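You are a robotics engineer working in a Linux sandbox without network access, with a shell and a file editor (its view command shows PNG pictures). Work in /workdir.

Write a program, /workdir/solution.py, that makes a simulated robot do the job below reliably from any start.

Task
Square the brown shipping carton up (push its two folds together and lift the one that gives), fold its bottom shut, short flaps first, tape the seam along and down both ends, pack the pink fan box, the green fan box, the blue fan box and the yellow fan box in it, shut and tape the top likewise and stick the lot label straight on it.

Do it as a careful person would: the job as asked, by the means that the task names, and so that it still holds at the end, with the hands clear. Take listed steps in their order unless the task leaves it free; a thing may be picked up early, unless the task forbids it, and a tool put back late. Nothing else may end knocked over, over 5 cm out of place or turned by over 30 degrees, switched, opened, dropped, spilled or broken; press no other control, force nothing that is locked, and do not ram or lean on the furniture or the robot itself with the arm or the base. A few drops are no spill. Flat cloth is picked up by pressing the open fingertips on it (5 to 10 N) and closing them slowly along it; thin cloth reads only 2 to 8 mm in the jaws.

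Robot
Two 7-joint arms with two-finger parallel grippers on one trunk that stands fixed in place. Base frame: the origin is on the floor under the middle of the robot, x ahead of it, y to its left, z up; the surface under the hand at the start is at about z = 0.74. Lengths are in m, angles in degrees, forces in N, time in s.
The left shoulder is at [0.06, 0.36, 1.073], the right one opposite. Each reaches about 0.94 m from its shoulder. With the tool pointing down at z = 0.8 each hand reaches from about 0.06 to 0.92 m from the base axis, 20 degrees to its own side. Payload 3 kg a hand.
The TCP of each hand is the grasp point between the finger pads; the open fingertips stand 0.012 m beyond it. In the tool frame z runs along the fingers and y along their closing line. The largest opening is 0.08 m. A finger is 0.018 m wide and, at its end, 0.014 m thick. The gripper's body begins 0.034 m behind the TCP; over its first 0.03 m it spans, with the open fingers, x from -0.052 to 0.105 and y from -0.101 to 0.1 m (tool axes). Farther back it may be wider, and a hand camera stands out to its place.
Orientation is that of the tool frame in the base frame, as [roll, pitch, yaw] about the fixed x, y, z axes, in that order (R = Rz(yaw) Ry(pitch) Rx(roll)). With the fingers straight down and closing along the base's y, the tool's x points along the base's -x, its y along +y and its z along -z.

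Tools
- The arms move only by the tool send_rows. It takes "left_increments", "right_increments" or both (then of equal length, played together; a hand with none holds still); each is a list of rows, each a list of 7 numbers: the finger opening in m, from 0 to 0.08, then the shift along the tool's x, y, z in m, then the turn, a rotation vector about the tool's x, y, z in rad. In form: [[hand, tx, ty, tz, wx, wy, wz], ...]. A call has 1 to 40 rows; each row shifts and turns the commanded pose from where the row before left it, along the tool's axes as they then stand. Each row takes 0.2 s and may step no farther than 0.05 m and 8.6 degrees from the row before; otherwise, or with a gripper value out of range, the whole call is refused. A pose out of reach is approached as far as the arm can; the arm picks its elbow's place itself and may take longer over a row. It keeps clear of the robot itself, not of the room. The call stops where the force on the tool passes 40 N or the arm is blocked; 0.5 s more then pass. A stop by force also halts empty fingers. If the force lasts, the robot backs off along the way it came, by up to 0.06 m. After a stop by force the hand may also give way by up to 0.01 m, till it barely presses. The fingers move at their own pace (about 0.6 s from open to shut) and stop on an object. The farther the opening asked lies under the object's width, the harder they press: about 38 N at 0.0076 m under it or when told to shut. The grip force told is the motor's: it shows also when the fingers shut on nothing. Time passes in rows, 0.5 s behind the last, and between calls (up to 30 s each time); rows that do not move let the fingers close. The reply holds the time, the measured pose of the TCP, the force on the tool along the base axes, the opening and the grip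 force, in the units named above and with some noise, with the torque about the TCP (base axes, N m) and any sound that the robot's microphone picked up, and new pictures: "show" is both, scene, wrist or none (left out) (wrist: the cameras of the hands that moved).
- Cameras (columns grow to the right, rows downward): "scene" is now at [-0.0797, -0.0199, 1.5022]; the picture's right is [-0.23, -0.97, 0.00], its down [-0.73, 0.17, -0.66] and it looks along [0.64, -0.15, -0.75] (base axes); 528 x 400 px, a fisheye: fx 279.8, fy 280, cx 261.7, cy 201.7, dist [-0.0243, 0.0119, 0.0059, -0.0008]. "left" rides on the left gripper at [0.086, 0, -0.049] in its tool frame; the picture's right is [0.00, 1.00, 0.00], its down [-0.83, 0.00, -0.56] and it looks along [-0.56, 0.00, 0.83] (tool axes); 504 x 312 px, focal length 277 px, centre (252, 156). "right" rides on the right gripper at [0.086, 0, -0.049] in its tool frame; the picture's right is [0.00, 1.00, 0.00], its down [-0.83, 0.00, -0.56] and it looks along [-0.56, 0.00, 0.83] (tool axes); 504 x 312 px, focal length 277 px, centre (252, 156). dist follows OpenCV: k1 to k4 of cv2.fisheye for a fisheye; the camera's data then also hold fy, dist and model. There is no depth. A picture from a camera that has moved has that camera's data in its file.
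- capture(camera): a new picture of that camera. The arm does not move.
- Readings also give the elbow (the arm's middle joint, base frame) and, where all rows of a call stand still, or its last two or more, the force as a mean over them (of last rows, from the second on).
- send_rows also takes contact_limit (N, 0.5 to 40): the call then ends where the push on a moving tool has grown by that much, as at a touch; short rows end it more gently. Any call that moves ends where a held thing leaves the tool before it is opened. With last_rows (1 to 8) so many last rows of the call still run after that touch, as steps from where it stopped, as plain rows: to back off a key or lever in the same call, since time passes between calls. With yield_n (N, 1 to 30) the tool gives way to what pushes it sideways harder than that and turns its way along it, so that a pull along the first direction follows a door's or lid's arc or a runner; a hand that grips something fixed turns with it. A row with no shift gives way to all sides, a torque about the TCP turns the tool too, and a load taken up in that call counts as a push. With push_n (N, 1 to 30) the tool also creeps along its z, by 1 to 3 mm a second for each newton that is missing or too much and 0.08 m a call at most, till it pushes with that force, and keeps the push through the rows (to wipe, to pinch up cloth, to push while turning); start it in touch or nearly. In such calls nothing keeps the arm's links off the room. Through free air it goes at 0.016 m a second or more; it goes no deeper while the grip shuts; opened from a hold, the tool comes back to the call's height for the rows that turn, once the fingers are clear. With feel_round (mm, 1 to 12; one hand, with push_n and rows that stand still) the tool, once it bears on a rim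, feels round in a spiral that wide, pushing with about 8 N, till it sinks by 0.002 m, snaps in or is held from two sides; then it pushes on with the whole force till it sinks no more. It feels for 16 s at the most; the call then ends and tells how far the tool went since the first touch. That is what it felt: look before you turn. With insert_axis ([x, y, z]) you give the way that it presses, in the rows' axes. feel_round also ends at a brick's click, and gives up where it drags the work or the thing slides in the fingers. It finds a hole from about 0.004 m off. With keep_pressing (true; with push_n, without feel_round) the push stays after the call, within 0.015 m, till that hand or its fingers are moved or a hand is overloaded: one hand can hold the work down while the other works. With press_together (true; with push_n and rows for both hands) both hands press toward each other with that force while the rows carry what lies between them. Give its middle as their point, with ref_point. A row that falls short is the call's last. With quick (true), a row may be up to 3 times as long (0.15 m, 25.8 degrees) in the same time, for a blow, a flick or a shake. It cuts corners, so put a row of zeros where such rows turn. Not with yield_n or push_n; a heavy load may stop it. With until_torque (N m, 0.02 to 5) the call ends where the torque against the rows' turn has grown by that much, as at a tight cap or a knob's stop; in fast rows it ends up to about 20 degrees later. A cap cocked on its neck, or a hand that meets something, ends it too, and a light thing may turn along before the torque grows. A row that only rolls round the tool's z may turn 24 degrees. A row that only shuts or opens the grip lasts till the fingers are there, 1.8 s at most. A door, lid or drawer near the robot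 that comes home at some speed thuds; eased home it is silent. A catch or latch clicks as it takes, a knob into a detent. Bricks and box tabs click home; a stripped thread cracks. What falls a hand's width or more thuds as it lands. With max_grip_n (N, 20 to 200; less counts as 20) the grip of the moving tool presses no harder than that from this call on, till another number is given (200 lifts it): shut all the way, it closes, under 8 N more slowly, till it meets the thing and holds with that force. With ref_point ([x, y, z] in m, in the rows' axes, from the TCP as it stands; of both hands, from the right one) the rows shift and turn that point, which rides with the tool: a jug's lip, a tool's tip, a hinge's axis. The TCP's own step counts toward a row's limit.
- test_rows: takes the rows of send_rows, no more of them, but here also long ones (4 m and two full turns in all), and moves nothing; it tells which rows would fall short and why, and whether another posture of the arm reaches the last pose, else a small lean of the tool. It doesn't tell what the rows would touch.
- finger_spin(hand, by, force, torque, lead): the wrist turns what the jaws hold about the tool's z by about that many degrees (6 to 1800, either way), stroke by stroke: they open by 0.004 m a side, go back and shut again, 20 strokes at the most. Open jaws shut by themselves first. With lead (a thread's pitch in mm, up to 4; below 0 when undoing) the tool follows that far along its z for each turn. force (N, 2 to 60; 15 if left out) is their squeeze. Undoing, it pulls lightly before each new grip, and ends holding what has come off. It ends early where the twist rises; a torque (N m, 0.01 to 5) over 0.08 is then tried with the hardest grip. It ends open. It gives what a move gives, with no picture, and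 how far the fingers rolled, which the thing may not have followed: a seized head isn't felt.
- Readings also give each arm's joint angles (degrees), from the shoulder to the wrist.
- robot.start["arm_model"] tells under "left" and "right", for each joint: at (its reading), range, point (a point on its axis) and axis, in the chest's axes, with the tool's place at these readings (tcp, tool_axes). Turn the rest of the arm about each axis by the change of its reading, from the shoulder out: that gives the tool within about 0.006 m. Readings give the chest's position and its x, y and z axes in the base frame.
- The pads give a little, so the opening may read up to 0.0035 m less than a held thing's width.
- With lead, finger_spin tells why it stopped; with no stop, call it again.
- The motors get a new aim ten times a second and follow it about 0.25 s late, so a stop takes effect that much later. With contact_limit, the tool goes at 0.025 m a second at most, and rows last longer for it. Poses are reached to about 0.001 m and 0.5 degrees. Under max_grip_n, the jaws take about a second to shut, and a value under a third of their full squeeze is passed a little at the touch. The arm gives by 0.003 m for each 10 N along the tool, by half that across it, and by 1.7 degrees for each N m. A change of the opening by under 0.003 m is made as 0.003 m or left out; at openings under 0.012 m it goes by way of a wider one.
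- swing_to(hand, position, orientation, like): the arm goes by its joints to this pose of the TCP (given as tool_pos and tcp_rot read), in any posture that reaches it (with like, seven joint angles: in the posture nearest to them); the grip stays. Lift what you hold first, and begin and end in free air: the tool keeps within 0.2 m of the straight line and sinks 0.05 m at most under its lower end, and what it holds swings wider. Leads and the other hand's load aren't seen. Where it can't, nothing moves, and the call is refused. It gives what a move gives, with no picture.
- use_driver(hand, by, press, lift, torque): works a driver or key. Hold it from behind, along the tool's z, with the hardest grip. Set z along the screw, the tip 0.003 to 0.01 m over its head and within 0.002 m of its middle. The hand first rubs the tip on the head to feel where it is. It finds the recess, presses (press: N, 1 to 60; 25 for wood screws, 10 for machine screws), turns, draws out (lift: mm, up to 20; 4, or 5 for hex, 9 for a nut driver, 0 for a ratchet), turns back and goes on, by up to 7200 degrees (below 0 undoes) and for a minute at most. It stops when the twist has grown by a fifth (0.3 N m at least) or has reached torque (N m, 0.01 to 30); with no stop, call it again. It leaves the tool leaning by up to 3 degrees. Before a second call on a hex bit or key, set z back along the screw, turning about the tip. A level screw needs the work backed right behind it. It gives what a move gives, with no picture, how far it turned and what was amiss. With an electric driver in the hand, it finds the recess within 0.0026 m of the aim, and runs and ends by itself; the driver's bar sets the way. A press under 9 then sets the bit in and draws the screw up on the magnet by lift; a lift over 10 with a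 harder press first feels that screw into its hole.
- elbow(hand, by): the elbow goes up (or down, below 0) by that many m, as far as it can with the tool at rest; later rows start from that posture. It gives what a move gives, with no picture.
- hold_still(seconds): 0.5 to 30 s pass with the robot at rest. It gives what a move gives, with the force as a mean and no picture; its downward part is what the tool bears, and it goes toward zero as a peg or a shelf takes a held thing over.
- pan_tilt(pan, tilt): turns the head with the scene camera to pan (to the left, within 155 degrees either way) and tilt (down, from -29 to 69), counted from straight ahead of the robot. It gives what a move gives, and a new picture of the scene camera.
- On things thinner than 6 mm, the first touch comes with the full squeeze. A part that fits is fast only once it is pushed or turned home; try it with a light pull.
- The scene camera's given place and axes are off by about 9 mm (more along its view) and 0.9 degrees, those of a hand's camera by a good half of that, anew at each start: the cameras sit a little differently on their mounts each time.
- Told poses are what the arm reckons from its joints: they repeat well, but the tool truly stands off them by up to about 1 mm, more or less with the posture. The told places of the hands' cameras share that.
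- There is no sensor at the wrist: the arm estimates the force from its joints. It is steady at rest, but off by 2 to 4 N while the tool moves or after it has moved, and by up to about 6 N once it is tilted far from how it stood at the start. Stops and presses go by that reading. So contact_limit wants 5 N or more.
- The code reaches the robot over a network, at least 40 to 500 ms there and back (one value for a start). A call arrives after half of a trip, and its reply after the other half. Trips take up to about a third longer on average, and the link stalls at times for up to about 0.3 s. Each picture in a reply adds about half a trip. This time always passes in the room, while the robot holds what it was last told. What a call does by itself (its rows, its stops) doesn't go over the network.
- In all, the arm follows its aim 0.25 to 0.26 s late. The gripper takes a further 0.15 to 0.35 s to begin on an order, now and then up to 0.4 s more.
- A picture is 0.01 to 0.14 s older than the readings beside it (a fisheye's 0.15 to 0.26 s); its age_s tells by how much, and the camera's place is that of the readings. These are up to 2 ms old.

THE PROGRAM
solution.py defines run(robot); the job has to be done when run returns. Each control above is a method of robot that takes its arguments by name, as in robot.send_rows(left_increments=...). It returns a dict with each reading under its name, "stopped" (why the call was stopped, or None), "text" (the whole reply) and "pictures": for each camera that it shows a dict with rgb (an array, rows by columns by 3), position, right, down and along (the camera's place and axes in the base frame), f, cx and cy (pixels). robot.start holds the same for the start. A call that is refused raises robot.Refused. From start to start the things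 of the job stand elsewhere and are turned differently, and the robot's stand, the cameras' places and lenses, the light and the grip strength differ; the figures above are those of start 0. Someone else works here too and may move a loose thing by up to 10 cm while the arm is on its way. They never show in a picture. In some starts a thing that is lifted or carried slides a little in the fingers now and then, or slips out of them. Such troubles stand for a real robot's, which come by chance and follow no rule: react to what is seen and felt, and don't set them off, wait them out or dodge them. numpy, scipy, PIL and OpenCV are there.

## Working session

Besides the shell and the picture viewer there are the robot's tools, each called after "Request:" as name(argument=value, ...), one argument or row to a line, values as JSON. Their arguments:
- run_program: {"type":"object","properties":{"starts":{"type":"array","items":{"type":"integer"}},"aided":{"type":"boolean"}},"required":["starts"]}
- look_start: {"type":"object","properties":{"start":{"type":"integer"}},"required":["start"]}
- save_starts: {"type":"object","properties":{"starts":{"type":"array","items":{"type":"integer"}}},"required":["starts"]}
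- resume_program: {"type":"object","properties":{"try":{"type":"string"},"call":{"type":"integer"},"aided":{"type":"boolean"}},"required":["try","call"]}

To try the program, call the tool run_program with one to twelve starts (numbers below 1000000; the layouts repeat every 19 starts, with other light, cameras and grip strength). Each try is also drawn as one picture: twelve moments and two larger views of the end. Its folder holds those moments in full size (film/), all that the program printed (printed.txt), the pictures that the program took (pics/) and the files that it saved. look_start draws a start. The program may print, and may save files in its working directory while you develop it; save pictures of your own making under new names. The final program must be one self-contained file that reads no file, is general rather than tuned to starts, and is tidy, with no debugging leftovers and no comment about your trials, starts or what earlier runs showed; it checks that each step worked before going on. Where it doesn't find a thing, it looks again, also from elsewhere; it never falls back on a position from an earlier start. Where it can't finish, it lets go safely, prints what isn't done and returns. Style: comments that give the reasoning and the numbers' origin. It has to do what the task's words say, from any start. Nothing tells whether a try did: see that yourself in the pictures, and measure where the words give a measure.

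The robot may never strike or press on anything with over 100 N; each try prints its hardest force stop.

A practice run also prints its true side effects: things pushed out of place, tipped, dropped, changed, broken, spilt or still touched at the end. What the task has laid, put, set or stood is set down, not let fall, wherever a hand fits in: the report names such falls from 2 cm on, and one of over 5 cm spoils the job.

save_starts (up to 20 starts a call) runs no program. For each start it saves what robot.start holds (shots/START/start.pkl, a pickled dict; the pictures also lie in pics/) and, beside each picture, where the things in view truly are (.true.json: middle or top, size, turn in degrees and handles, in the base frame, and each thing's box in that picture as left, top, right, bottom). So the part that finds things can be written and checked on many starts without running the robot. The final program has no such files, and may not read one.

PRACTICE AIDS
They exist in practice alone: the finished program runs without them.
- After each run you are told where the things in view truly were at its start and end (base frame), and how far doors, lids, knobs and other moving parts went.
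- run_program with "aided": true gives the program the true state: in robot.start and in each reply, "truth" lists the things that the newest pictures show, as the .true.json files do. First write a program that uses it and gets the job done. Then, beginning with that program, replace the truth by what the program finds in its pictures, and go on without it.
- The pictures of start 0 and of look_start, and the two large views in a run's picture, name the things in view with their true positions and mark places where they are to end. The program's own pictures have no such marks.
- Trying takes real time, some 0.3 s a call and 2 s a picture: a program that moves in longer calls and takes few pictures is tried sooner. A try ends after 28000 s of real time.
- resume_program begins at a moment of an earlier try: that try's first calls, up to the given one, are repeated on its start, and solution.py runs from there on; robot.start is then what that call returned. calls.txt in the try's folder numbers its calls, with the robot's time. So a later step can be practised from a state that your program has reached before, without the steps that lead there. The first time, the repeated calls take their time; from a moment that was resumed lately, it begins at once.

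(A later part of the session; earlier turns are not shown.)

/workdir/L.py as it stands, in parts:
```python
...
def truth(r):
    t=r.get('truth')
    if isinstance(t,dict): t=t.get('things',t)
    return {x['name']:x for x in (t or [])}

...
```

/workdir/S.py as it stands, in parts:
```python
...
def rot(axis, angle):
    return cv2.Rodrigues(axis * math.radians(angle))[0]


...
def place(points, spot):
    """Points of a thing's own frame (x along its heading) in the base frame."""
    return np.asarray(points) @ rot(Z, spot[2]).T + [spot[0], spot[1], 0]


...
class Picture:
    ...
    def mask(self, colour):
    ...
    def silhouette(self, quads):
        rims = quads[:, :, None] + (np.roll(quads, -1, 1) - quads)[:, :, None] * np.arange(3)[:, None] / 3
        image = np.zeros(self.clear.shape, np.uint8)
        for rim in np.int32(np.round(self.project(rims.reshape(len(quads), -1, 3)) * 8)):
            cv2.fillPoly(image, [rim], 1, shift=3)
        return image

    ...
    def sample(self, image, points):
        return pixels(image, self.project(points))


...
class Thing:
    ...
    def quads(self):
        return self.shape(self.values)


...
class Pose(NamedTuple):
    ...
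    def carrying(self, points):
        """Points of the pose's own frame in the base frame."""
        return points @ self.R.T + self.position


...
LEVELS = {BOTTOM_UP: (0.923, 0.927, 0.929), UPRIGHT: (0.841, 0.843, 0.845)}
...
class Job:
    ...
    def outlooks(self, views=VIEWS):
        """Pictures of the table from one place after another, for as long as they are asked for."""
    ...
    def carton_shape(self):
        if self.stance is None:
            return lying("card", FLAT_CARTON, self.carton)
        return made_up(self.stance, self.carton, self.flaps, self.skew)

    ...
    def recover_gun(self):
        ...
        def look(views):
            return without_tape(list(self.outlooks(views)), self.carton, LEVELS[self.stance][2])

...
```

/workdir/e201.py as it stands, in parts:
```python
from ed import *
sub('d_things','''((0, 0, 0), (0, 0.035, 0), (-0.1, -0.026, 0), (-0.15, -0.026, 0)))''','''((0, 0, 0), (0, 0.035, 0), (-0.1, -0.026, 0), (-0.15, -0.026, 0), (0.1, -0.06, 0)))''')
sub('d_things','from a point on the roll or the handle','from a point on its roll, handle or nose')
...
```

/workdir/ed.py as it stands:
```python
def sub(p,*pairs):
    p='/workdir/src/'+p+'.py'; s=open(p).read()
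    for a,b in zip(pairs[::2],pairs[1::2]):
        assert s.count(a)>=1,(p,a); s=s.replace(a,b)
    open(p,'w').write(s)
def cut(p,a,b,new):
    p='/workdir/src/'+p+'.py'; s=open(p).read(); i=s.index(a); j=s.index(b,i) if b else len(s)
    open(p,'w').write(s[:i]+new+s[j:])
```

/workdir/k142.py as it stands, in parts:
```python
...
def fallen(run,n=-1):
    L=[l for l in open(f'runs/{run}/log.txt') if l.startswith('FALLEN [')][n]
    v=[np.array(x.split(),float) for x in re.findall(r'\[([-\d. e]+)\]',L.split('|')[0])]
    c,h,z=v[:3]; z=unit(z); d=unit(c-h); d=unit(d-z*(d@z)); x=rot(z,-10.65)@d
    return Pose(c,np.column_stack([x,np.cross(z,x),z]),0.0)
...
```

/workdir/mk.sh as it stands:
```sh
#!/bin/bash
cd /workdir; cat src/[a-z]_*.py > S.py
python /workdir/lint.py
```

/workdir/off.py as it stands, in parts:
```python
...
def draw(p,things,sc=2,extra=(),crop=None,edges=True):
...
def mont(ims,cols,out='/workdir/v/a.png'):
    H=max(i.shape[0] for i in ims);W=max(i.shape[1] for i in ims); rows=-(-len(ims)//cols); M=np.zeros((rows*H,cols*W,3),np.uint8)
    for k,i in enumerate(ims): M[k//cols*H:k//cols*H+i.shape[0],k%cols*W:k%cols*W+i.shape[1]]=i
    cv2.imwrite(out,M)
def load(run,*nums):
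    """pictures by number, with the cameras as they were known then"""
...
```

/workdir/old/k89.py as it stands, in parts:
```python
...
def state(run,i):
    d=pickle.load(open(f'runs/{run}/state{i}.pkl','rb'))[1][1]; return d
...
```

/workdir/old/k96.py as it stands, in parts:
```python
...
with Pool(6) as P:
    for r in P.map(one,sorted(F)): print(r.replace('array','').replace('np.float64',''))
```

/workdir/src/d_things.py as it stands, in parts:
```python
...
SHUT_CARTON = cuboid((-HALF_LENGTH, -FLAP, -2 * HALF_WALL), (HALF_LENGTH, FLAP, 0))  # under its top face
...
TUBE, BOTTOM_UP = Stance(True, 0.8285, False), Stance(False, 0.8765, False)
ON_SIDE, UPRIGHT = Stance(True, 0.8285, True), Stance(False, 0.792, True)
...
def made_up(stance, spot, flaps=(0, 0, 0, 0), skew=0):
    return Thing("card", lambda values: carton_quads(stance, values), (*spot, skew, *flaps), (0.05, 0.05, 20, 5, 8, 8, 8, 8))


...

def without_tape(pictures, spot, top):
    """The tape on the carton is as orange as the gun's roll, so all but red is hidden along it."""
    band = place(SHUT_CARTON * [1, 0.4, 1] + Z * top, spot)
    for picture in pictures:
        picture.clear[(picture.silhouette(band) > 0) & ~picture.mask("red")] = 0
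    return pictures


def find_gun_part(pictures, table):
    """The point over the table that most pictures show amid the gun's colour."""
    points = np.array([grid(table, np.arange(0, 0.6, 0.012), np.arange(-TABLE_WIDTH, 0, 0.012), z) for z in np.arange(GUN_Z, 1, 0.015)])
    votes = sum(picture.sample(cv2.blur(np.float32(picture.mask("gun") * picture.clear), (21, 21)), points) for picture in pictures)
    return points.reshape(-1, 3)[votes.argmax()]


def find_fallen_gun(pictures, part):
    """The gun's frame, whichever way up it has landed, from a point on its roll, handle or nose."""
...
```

View /workdir/v/a.png

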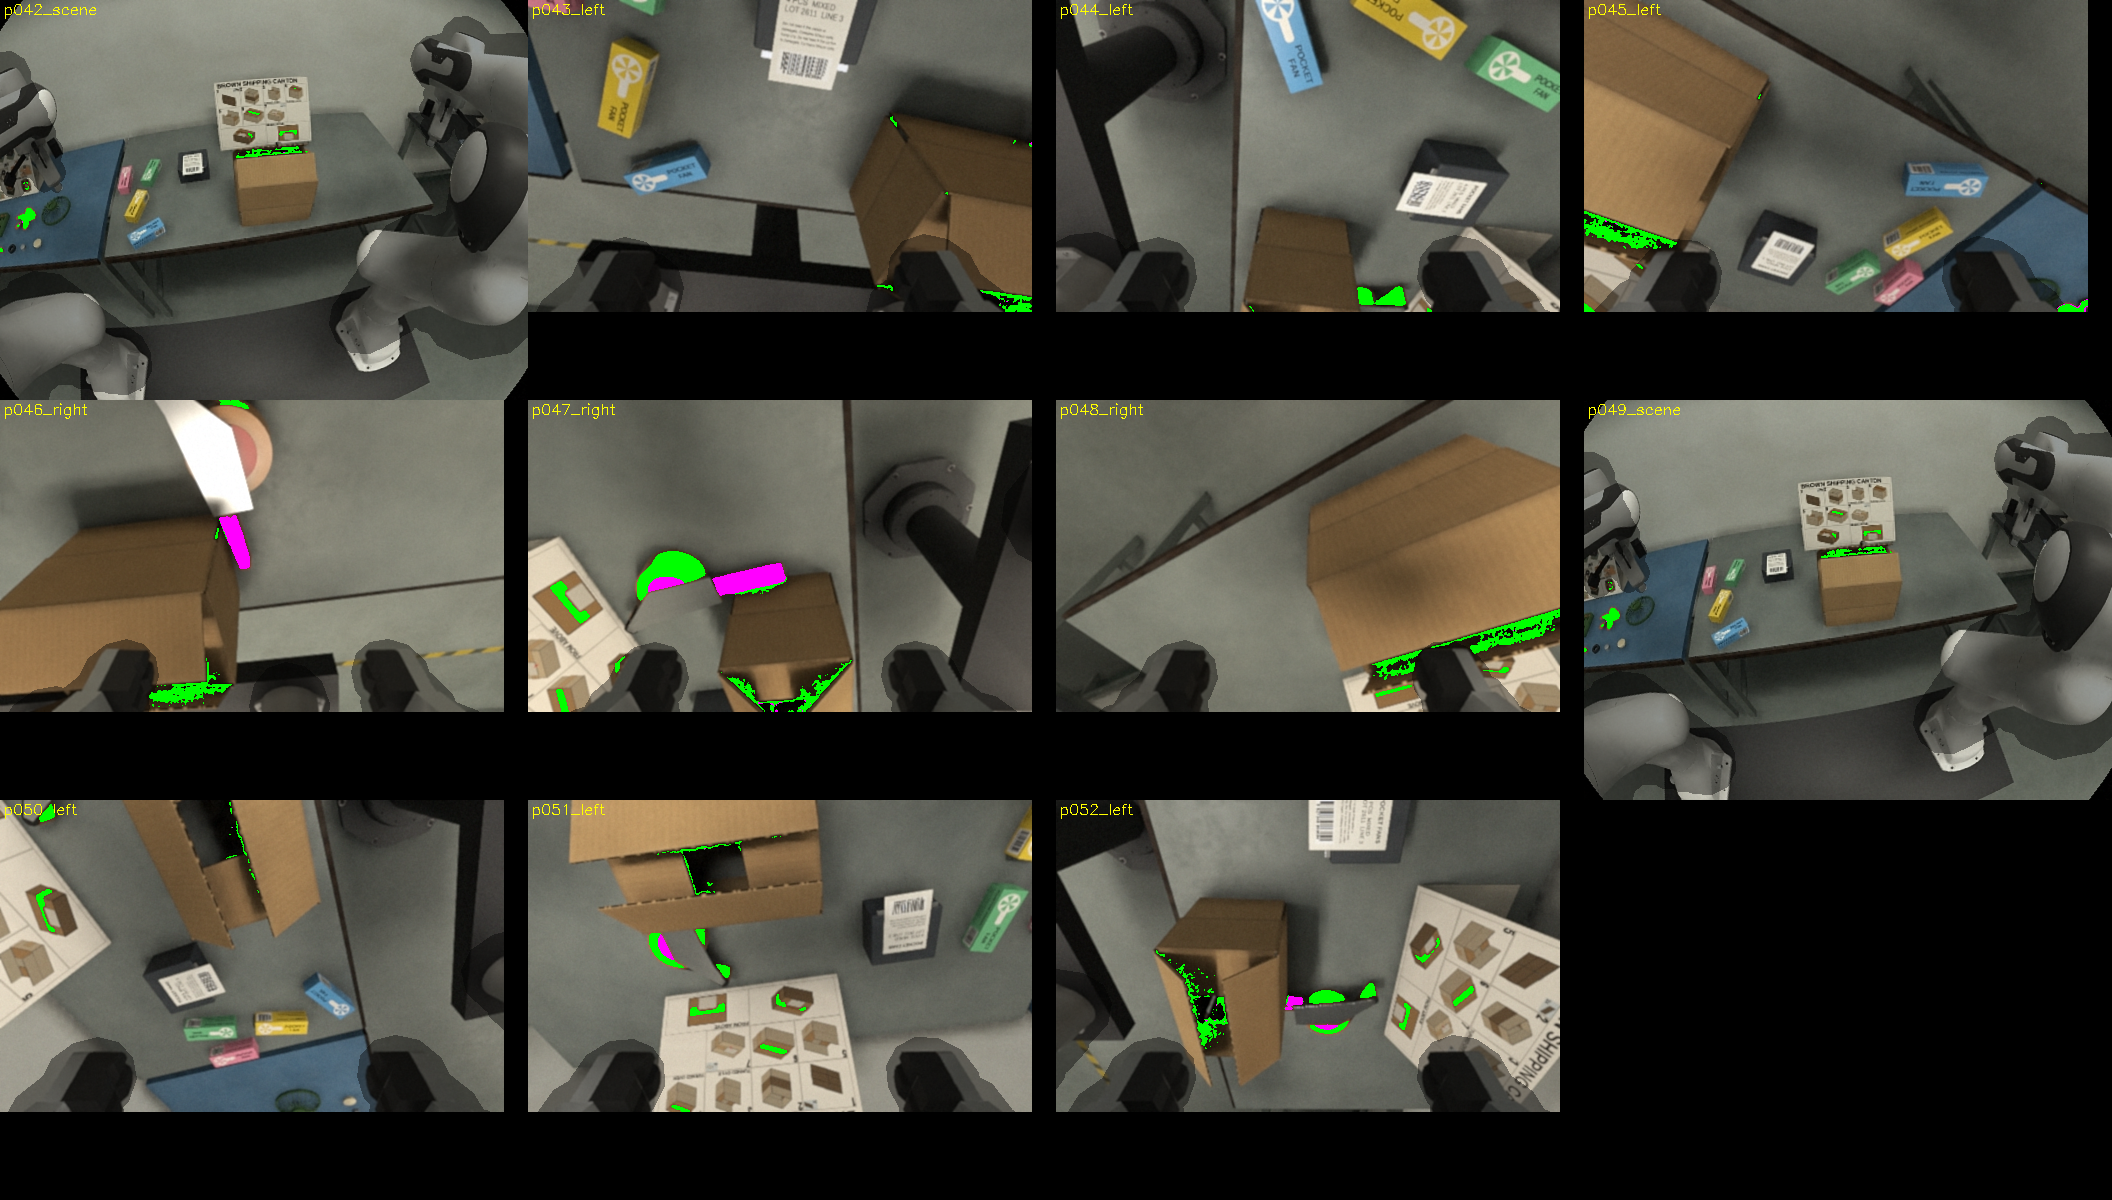

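```bash
cd /workdir && cat > k147.py <<'E'
from off import *
import re,sys,time,os
def cases():
    out=[]
    for f in sorted(glob.glob('runs/13[5-9]_*/log.txt')+glob.glob('runs/1[4-9][0-9]_*/log.txt')):
        last=None; run=f.split('/')[1]; step=5
        for l in open(f):
            if l.startswith('STEP'): step=int(l.split()[1])
            if l.startswith('FIT card'):
                v=np.array(re.findall(r'\] \[([-\d. e]+)\]',l)[0].split(),float)
                if len(v)==8: carton=v
            if l.startswith('FALLEN [') and 'None' not in l:
                t=[np.array(x.split(','),float) for x in re.findall(r'\[([-\d., e]+)\]',l.split('| true')[1])]
                n=int(l[10:13])
                if (last is None or np.linalg.norm(last-t[0])>0.02) and glob.glob(f'runs/{run}/p{n+10:03d}_*'): out.append((run,n,carton,step,t))
                last=t[0]
    out.append(('142_start153',43,np.array([0.4767,-0.1534,75.67,2,88,48,90,48]),5,[np.array([0.581,-0.237,0.789]),np.array([0.605,-0.147,0.772])]))
    return out
def one(c):
    run,n,carton,step,t=c; ps=load(run,*range(n,n+11)); st=UPRIGHT if step>6 else BOTTOM_UP
    d=pickle.load(open(sorted(glob.glob(f'runs/{run}/state[1-9].pkl'))[-1],'rb'))[1][1]
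    ps=without_carton(ps,made_up(st,carton[:3],carton[4:]),LEVELS[st][2])
    T=[p.truth['red tape gun'] for p in ps if 'red tape gun' in p.truth]
    if T: t=[np.array(T[-1]['centre']),np.array(T[-1]['handles'][0])]
    part=find_gun_part(ps[:7],d['table']); r=[run,n,round(np.linalg.norm(part-t[0]),2)]
    if len(sys.argv)>1:
        try:
            g=find_fallen_gun(ps,find_gun_part(ps,d['table'])); r+=[round(np.linalg.norm(g.position-t[0]),3),round(np.linalg.norm(g.carrying(np.array([-0.0915,-0.0172,0]))-t[1]),3)]
        except Trouble: r+=[9,9]
    return r
if __name__=='__main__':
    from multiprocessing import Pool
    C=[c for c in cases() if glob.glob(f'runs/{c[0]}/state[1-9].pkl')]
    with Pool(2) as pool: R=pool.map(one,C)
    print(len(R),[r for r in R if r[2]>0.16 or max(r[3:],default=0)>0.009])
E
cat > e205.py <<'E'
from ed import *
cut('d_things','def without_tape(','def find_gun_part','''def without_carton(pictures, carton, top):
    """The tape on the carton, and the deep shade under its flaps, are as orange as the gun's roll, so all but red is hidden there."""
    band = place(SHUT_CARTON * [1, 0.4, 1] + Z * top, carton.spot)
    for picture in pictures:
        shade = picture.silhouette(carton.quads()) * (picture.bright < 0.4 * picture.grey_level)
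        picture.clear[(picture.silhouette(band) + shade > 0) & ~picture.mask("red")] = 0
    return pictures


''')
sub('d_things','''    """The point over the table that most pictures show amid the gun's colour."""''','''    """The point over the table that most pictures show amid the gun's colours. Nothing else there is red, so that counts double."""
    def weight(picture):
        return cv2.blur((np.float32(picture.mask("gun")) + picture.mask("red")) * picture.clear, (21, 21))
''')
sub('d_things','''picture.sample(cv2.blur(np.float32(picture.mask("gun") * picture.clear), (21, 21)), points)''','''picture.sample(weight(picture), points)''')
sub('g_job','''without_tape(list(self.outlooks(views)), self.carton, LEVELS''','''without_carton(list(self.outlooks(views)), self.carton_shape(), LEVELS''')
E
grep -q "def without_carton" src/d_things.py || python e205.py; ./mk.sh && time timeout 560 python k147.py full | sed 's/np.float64//g'
```

```text
64 [['141_start171', 52, (0.05), (0.089), (0.075)], ['142_start168', 202, (0.1), (0.005), (0.011)]]
real	5m21.348s
user	10m30.800s
sys	0m1.256s
```

```bash
cd /workdir && grep -h "^FALLEN" runs/141_start171/log.txt | head -2 | cut -c1-200; python - <<'E'
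from off import *
for p in load('141_start171',*range(52,63)): print(p.truth.get('red tape gun',{}).get('centre'),end=' ')
R=rot(Z,3)@rot(X,180); pickle.dump((np.array([0.693,-0.342,0.767]),R,0.0),open('runs/143_start185/g.pkl','wb'))
E
python k142.py 143_start185 | tail -1; n=$(grep -n "does not stick" runs/143_start184/log.txt | head -1 | cut -d: -f1); sed -n "$((n-24)),${n}p" runs/143_start184/log.txt | sed 's/ J\[[^]]*\]//g' | cut -c1-190
```

```text
FALLEN ['p052_scene'] [ 0.785 -0.782  0.76 ] handle [ 0.695 -0.804  0.749] z [-0.1  -0.09  0.99] | true [0.74, -0.712, 0.769] [[0.649, -0.741, 0.769]] 7.0 0
FALLEN ['p064_scene'] [ 0.78  -0.78   0.766] handle [ 0.694 -0.745  0.768] z [ 0.   -0.05  1.  ] | true [0.74, -0.712, 0.769] [[0.649, -0.741, 0.769]] 7.0 0
None None None None None None None None None None None    ['carry15[0.01 0.13 0.  ]', 'lift']
  1444.1 send_ tape>measure_hold:2366 L [ 0.517 -0.013  1.146] F[0 2 1] o0.080   
FIT gun ['p142_l'] [85.8821 -0.1386  0.0021] m0.76 n124 | true [0.629, -0.489, 0.928] 34.0 72 TRUEHOLD 86.4 -0.1392 0.0030
FIT card ['p143_s'] [ 0.4946 -0.2036 82.7414 -1.4953 89.9184 89.8813 90.     89.923 ] m0.99 n321 | true [0.582, -0.212, 0.792] -97.0 90 bbf=90.1 btf=90.2 bw=91.5 fbf=90.1 ftf=90.3 lbf=89.7 l
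  1449.3 swing tape>fly:1774 L [ 0.319 -0.159  1.1  ] F[0 0 0] o0.080   
  1453.5 send_ tape>fly:1776 L [ 0.319 -0.16   0.919] F[-1  0  3] o0.080   
  1458.7 send_ tape>tape_from_right:2467 R [ 0.682 -0.5    1.08 ] F[ 1 -1 -5] o0.022   
  1460.1 swing hold_carton>fly:1774 L [ 0.36  -0.223  0.936] F[-1  0  1] o0.080   
  1462.5 send_ hold_carton>fly:1776 L [ 0.501 -0.138  0.935] F[2 0 0] o0.080   
  1469.1 send_ tape_from_right>hold_carton:2422 L [ 0.501 -0.139  0.86 ] F[-4  7 26] o0.054   
  1472.5 send_ tape>tape_from_right:2469 R [ 0.474 -0.361  1.126] F[ 2 -2 -5] o0.022   
  1473.9 elbow tape_from_right>lift_elbow:636 R [ 0.474 -0.361  1.126] F[ 1 -1 -5] o0.022    SHORT right hand out of reach, approached as far as the arm can row 1
FIT card ['p144_l', 'p145_r'] [ 0.4946 -0.2048 82.797 ] m0.99 n74 | true [0.582, -0.212, 0.792] -97.0 90 bbf=90.1 btf=90.3 bw=91.5 fbf=90.1 ftf=90.3 lbf=89.7 ltf=90.0 lw=88.5 rbf=89.7 rtf=90
  1477.5 send_ tape_from_right>start_strip:2440 R [ 0.473 -0.371  1.077] F[ 2  1 -5] o0.022   
  1486.3 send_ tape_from_right>start_strip:2441 R [ 0.485 -0.275  1.092] F[ 1 -6 -5] o0.029 rip, rip  
  1494.8 send_ tape_from_right>start_strip:2441 R [ 0.488 -0.248  1.145] F[ 1 -2 -5] o0.022 rip  
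  1496.2 send_ tape_from_right>start_strip:2444 R [ 0.49 -0.24  1.14] F[ 0 -2 -4] o0.022   
  1497.3 send_ tape_from_right>start_strip:2444 R [ 0.49  -0.24   1.139] F[1 1 3] o0.022   
  1498.4 send_ tape_from_right>start_strip:2444 R [ 0.489 -0.24   1.139] F[1 1 7] o0.022   
  1499.5 send_ tape_from_right>start_strip:2444 R [ 0.49  -0.24   1.138] F[ 3  0 11] o0.022   
  1500.6 send_ tape_from_right>start_strip:2444 R [ 0.489 -0.245  1.129] F[ 1 -3  0] o0.022   
  1501.7 send_ tape_from_right>start_strip:2444 R [ 0.488 -0.245  1.126] F[ 2 -3 -1] o0.022   
  1502.7 send_ tape_from_right>start_strip:2444 R [ 0.488 -0.246  1.123] F[ 1 -4 -1] o0.022   
  1503.8 send_ tape_from_right>start_strip:2444 R [ 0.488 -0.248  1.119] F[ 0 -4 -4] o0.023   
  1504.8 send_ tape_from_right>start_strip:2444 R [ 0.488 -0.248  1.116] F[ 0 -4 -4] o0.023   
LETGO <run_path>.Trouble: the tape does not stick ['tape:2495', 'tape_from_right:2471', 'start_strip:2448']
```

```bash
cd /workdir && python - <<'E'
from off import *
import os
ims=[]
for s in (184,160,179,173):
    run=f'143_start{s}'; L=open(f'runs/{run}/log.txt').read(); i=L.index('STEP 15'); n=int(re.findall(r"FIT card \['p(\d+)_s', 'p\d+_l'",L[:i])[-1])
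    ims+=[draw(p,[],1) for p in load(run,n+1,n+2)]
    n=max(int(f[1:4]) for f in os.listdir('runs/'+run) if re.match(r'p\d\d\d_(left|right)',f))
    ims+=[draw(p,[],1) for p in load(run,n-1,n)]
mont(ims,4)
E
```

```text
(no output)
```

View /workdir/v/a.png

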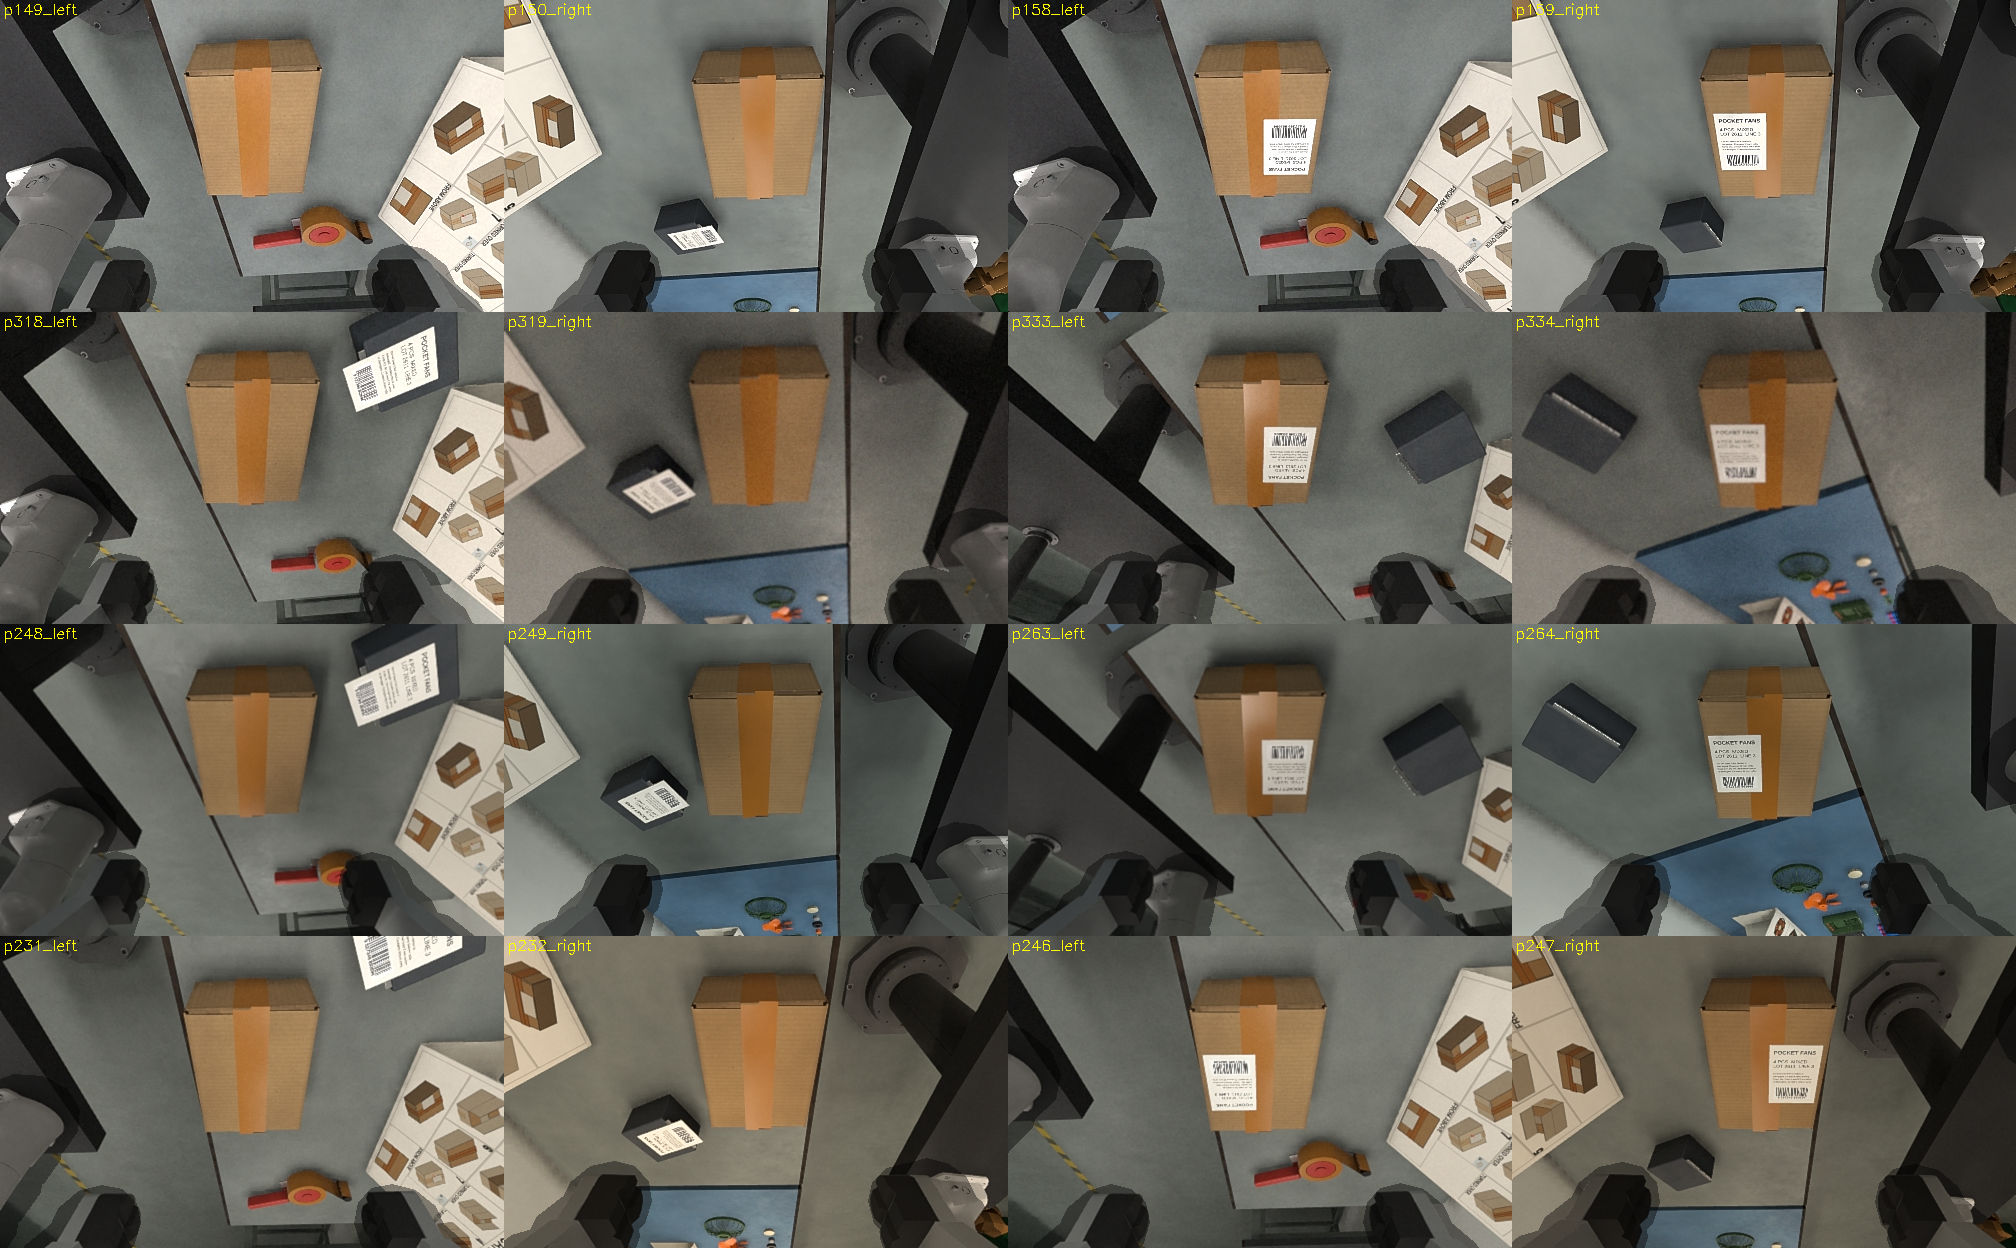

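```bash
cd /workdir && ./mk.sh && cp S.py solution.py && wc solution.py && sed -n 1,62p solution.py | cut -c1-170; grep -n -i "print(\|open(\|truth\|pickle\|debug\|TODO\|trial[^s_]\|\bruns\?\b\|\bstarts\? [0-9]\|measured\|showed\|practice" solution.py | cut -c1-190; awk 'length>140' solution.py | wc -l; tail -42 solution.py
```

```text
  2680  17239 139277 solution.py
"""Make up a flat shipping carton, pack four fan boxes in it, tape it shut and label it.

Words used throughout: a `spot` is (x, y, heading in degrees) of a thing on the table. For the carton,
e is the direction of its seam (towards the robot's left end), f points across it away from the robot.
Lengths are in m, angles in degrees, forces in N.
"""
import contextlib
import itertools
import math
import re
from functools import partial
from typing import NamedTuple

import cv2
import numpy as np
from scipy.optimize import least_squares
from scipy.spatial.transform import Rotation

X, Y, Z = np.eye(3)
TABLE = 0.74
HANDS = ("left", "right")
SIDE = {"left": 1, "right": -1}


class Trouble(Exception):
    """A step did not come out as it should."""


# ---------------------------------------------------------------- geometry

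def sind(angle):
    return math.sin(math.radians(angle))


def cosd(angle):
    return math.cos(math.radians(angle))


def wrap(angle, period=360):
    return (angle + period / 2) % period - period / 2


def unit(v):
    return v / np.linalg.norm(v)


def heading(angle):
    return np.array([cosd(angle), sind(angle), 0.0])


def bearing(v):
    return math.degrees(math.atan2(v[1], v[0]))


def rot(axis, angle):
    return cv2.Rodrigues(axis * math.radians(angle))[0]


def frame(z, x):
    """Tool orientation with the fingers along z and the camera on the side of x."""
    x = unit(x - z * (x @ z))
    return np.column_stack([x, np.cross(z, x), z])
644:# ---------------------------------------------------------------- the things' shapes (measured sizes)
661:# The label's heading runs from its loose end to the back of the feeder.
1126:    # Measured give in m per N: the arm's and the card's, and the wrist's across the long lever of the gun.
1171:    The lean stays a share of that in `showing`, or the gun would droop in the jaws after it was measured.
1249:# A `block` (spot, low corner, high corner) is something to keep clear of. A trial gives a score: 1 or more is at ease,
1327:    """The first candidate that is at ease in all its trials, or else the one whose worst trial is best."""
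1331:        for trial in tried(candidate):
1332:            score = min(score, trial)
2481:        """Tapes till nothing is bare. The tape should run 0.06 down the ends; if after five goes it does not, 0.04 will do."""
2659:                print(f"Trying again because {trouble}.")
2672:def run(robot):
2679:            print(f"Stopped because {trouble}. Not done: " + "; ".join(name for name, _ in steps[i:]) + ".")
0
        fit([label], self.pictures)
        if not found(label) or abs(label.spot[2] - self.carton[2]) > 5:
            raise Trouble("the label does not lie straight on the carton")

    def attempt(self, step):
        """Does a step; after trouble the hands let go, the carton is looked at anew and the step is begun again.

        It is given up at the fourth trouble. A slip comes by chance and is no sign of a hopeless step, so it counts a third.
        """
        thirds = 0
        while True:
            try:
                if thirds and self.carton is not None:
                    self.measure()
                return step()
            except Trouble as trouble:
                self.let_go()
                thirds += 1 if isinstance(trouble, Dropped) else 3
                if thirds >= 12:
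                    raise
                print(f"Trying again because {trouble}.")

    def steps(self):
        return [("look at the table", self.survey), ("square the carton up", self.square_up),
                ("stand it bottom up", partial(self.turn, TURNS[0])), ("fold the short bottom flaps", self.fold_short_flaps),
                ("fold the long bottom flaps", self.fold_long_flaps), ("tape the bottom", self.tape),
                ("lay it on its side", partial(self.turn, TURNS[1])), ("stand it upright", partial(self.turn, TURNS[2])),
                *[(f"pack the {colour} fan box", partial(self.pack, colour)) for colour in BOX_COLOURS],
                ("fold the short top flaps", self.fold_short_top_flaps), ("fold the long top flaps", self.fold_long_top_flaps),
                ("tape the top", self.tape), ("stick the label on", self.stick_label),
                ("clear the hands", partial(self.park, *HANDS))]


def run(robot):
    job = Job(robot)
    steps = job.steps()
    for i, (_, step) in enumerate(steps):
        try:
            job.attempt(step)
        except Trouble as trouble:
            print(f"Stopped because {trouble}. Not done: " + "; ".join(name for name, _ in steps[i:]) + ".")
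            return
```

```bash
cd /workdir && cp -r src src_bak143 && grep -n "rating\|rated" S.py | cut -c1-120; sed -i 's/trials/ratings/g; s/\btrial\b/rating/g; s/\btried_/rated_/g; s/\btried\b/rated/g' src/f_plan.py && sed -i 's/trials(/ratings(/g; s/_trials/_ratings/g' src/g_job.py k142.py && python - <<'E'
from ed import *
sub('f_plan','''A rating gives a score: 1 or more is at ease,
# 0 or less is impossible.''','''A `rating` of 1 or more is at ease,
# one of 0 or less is impossible.''')
E
./mk.sh && grep -n -i "trial\|tried" S.py | cut -c1-160; grep -n '""".*rat\(ing\|ed\)\|^    [A-Z].* rat\(ing\|ed\)' S.py | cut -c1-160; python dry.py 1 0 | tail -1; python fuzz.py 30 -1 | tail -1 | cut -c1-100; cp S.py solution.py
```

```text
888:    """Which of the seam and the ends, down to `leg`, lack tape. Its colour is 1.9 times as saturated as the card's.
888:    """Which of the seam and the ends, down to `leg`, lack tape. Its colour is 1.9 times as saturated as the card's.
1323:    """No candidate passes its ratings."""
1327:    """The first candidate that is at ease in all its ratings, or else the one whose worst rating is best."""
1536:    A push is a point of the thing, in the base frame, and the thing's frame afterwards; `outcome` has the ratings of that.
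1558:    """The ratings of a pushed thing's way. One that lies against something may stay that near to it."""
bad 0 of 19
bad 0 [('shov tow', 16), ('lift', 5), ('tow', 5), ('carr lift', 2), ('shov shov', 1), ('carr shov', 
```

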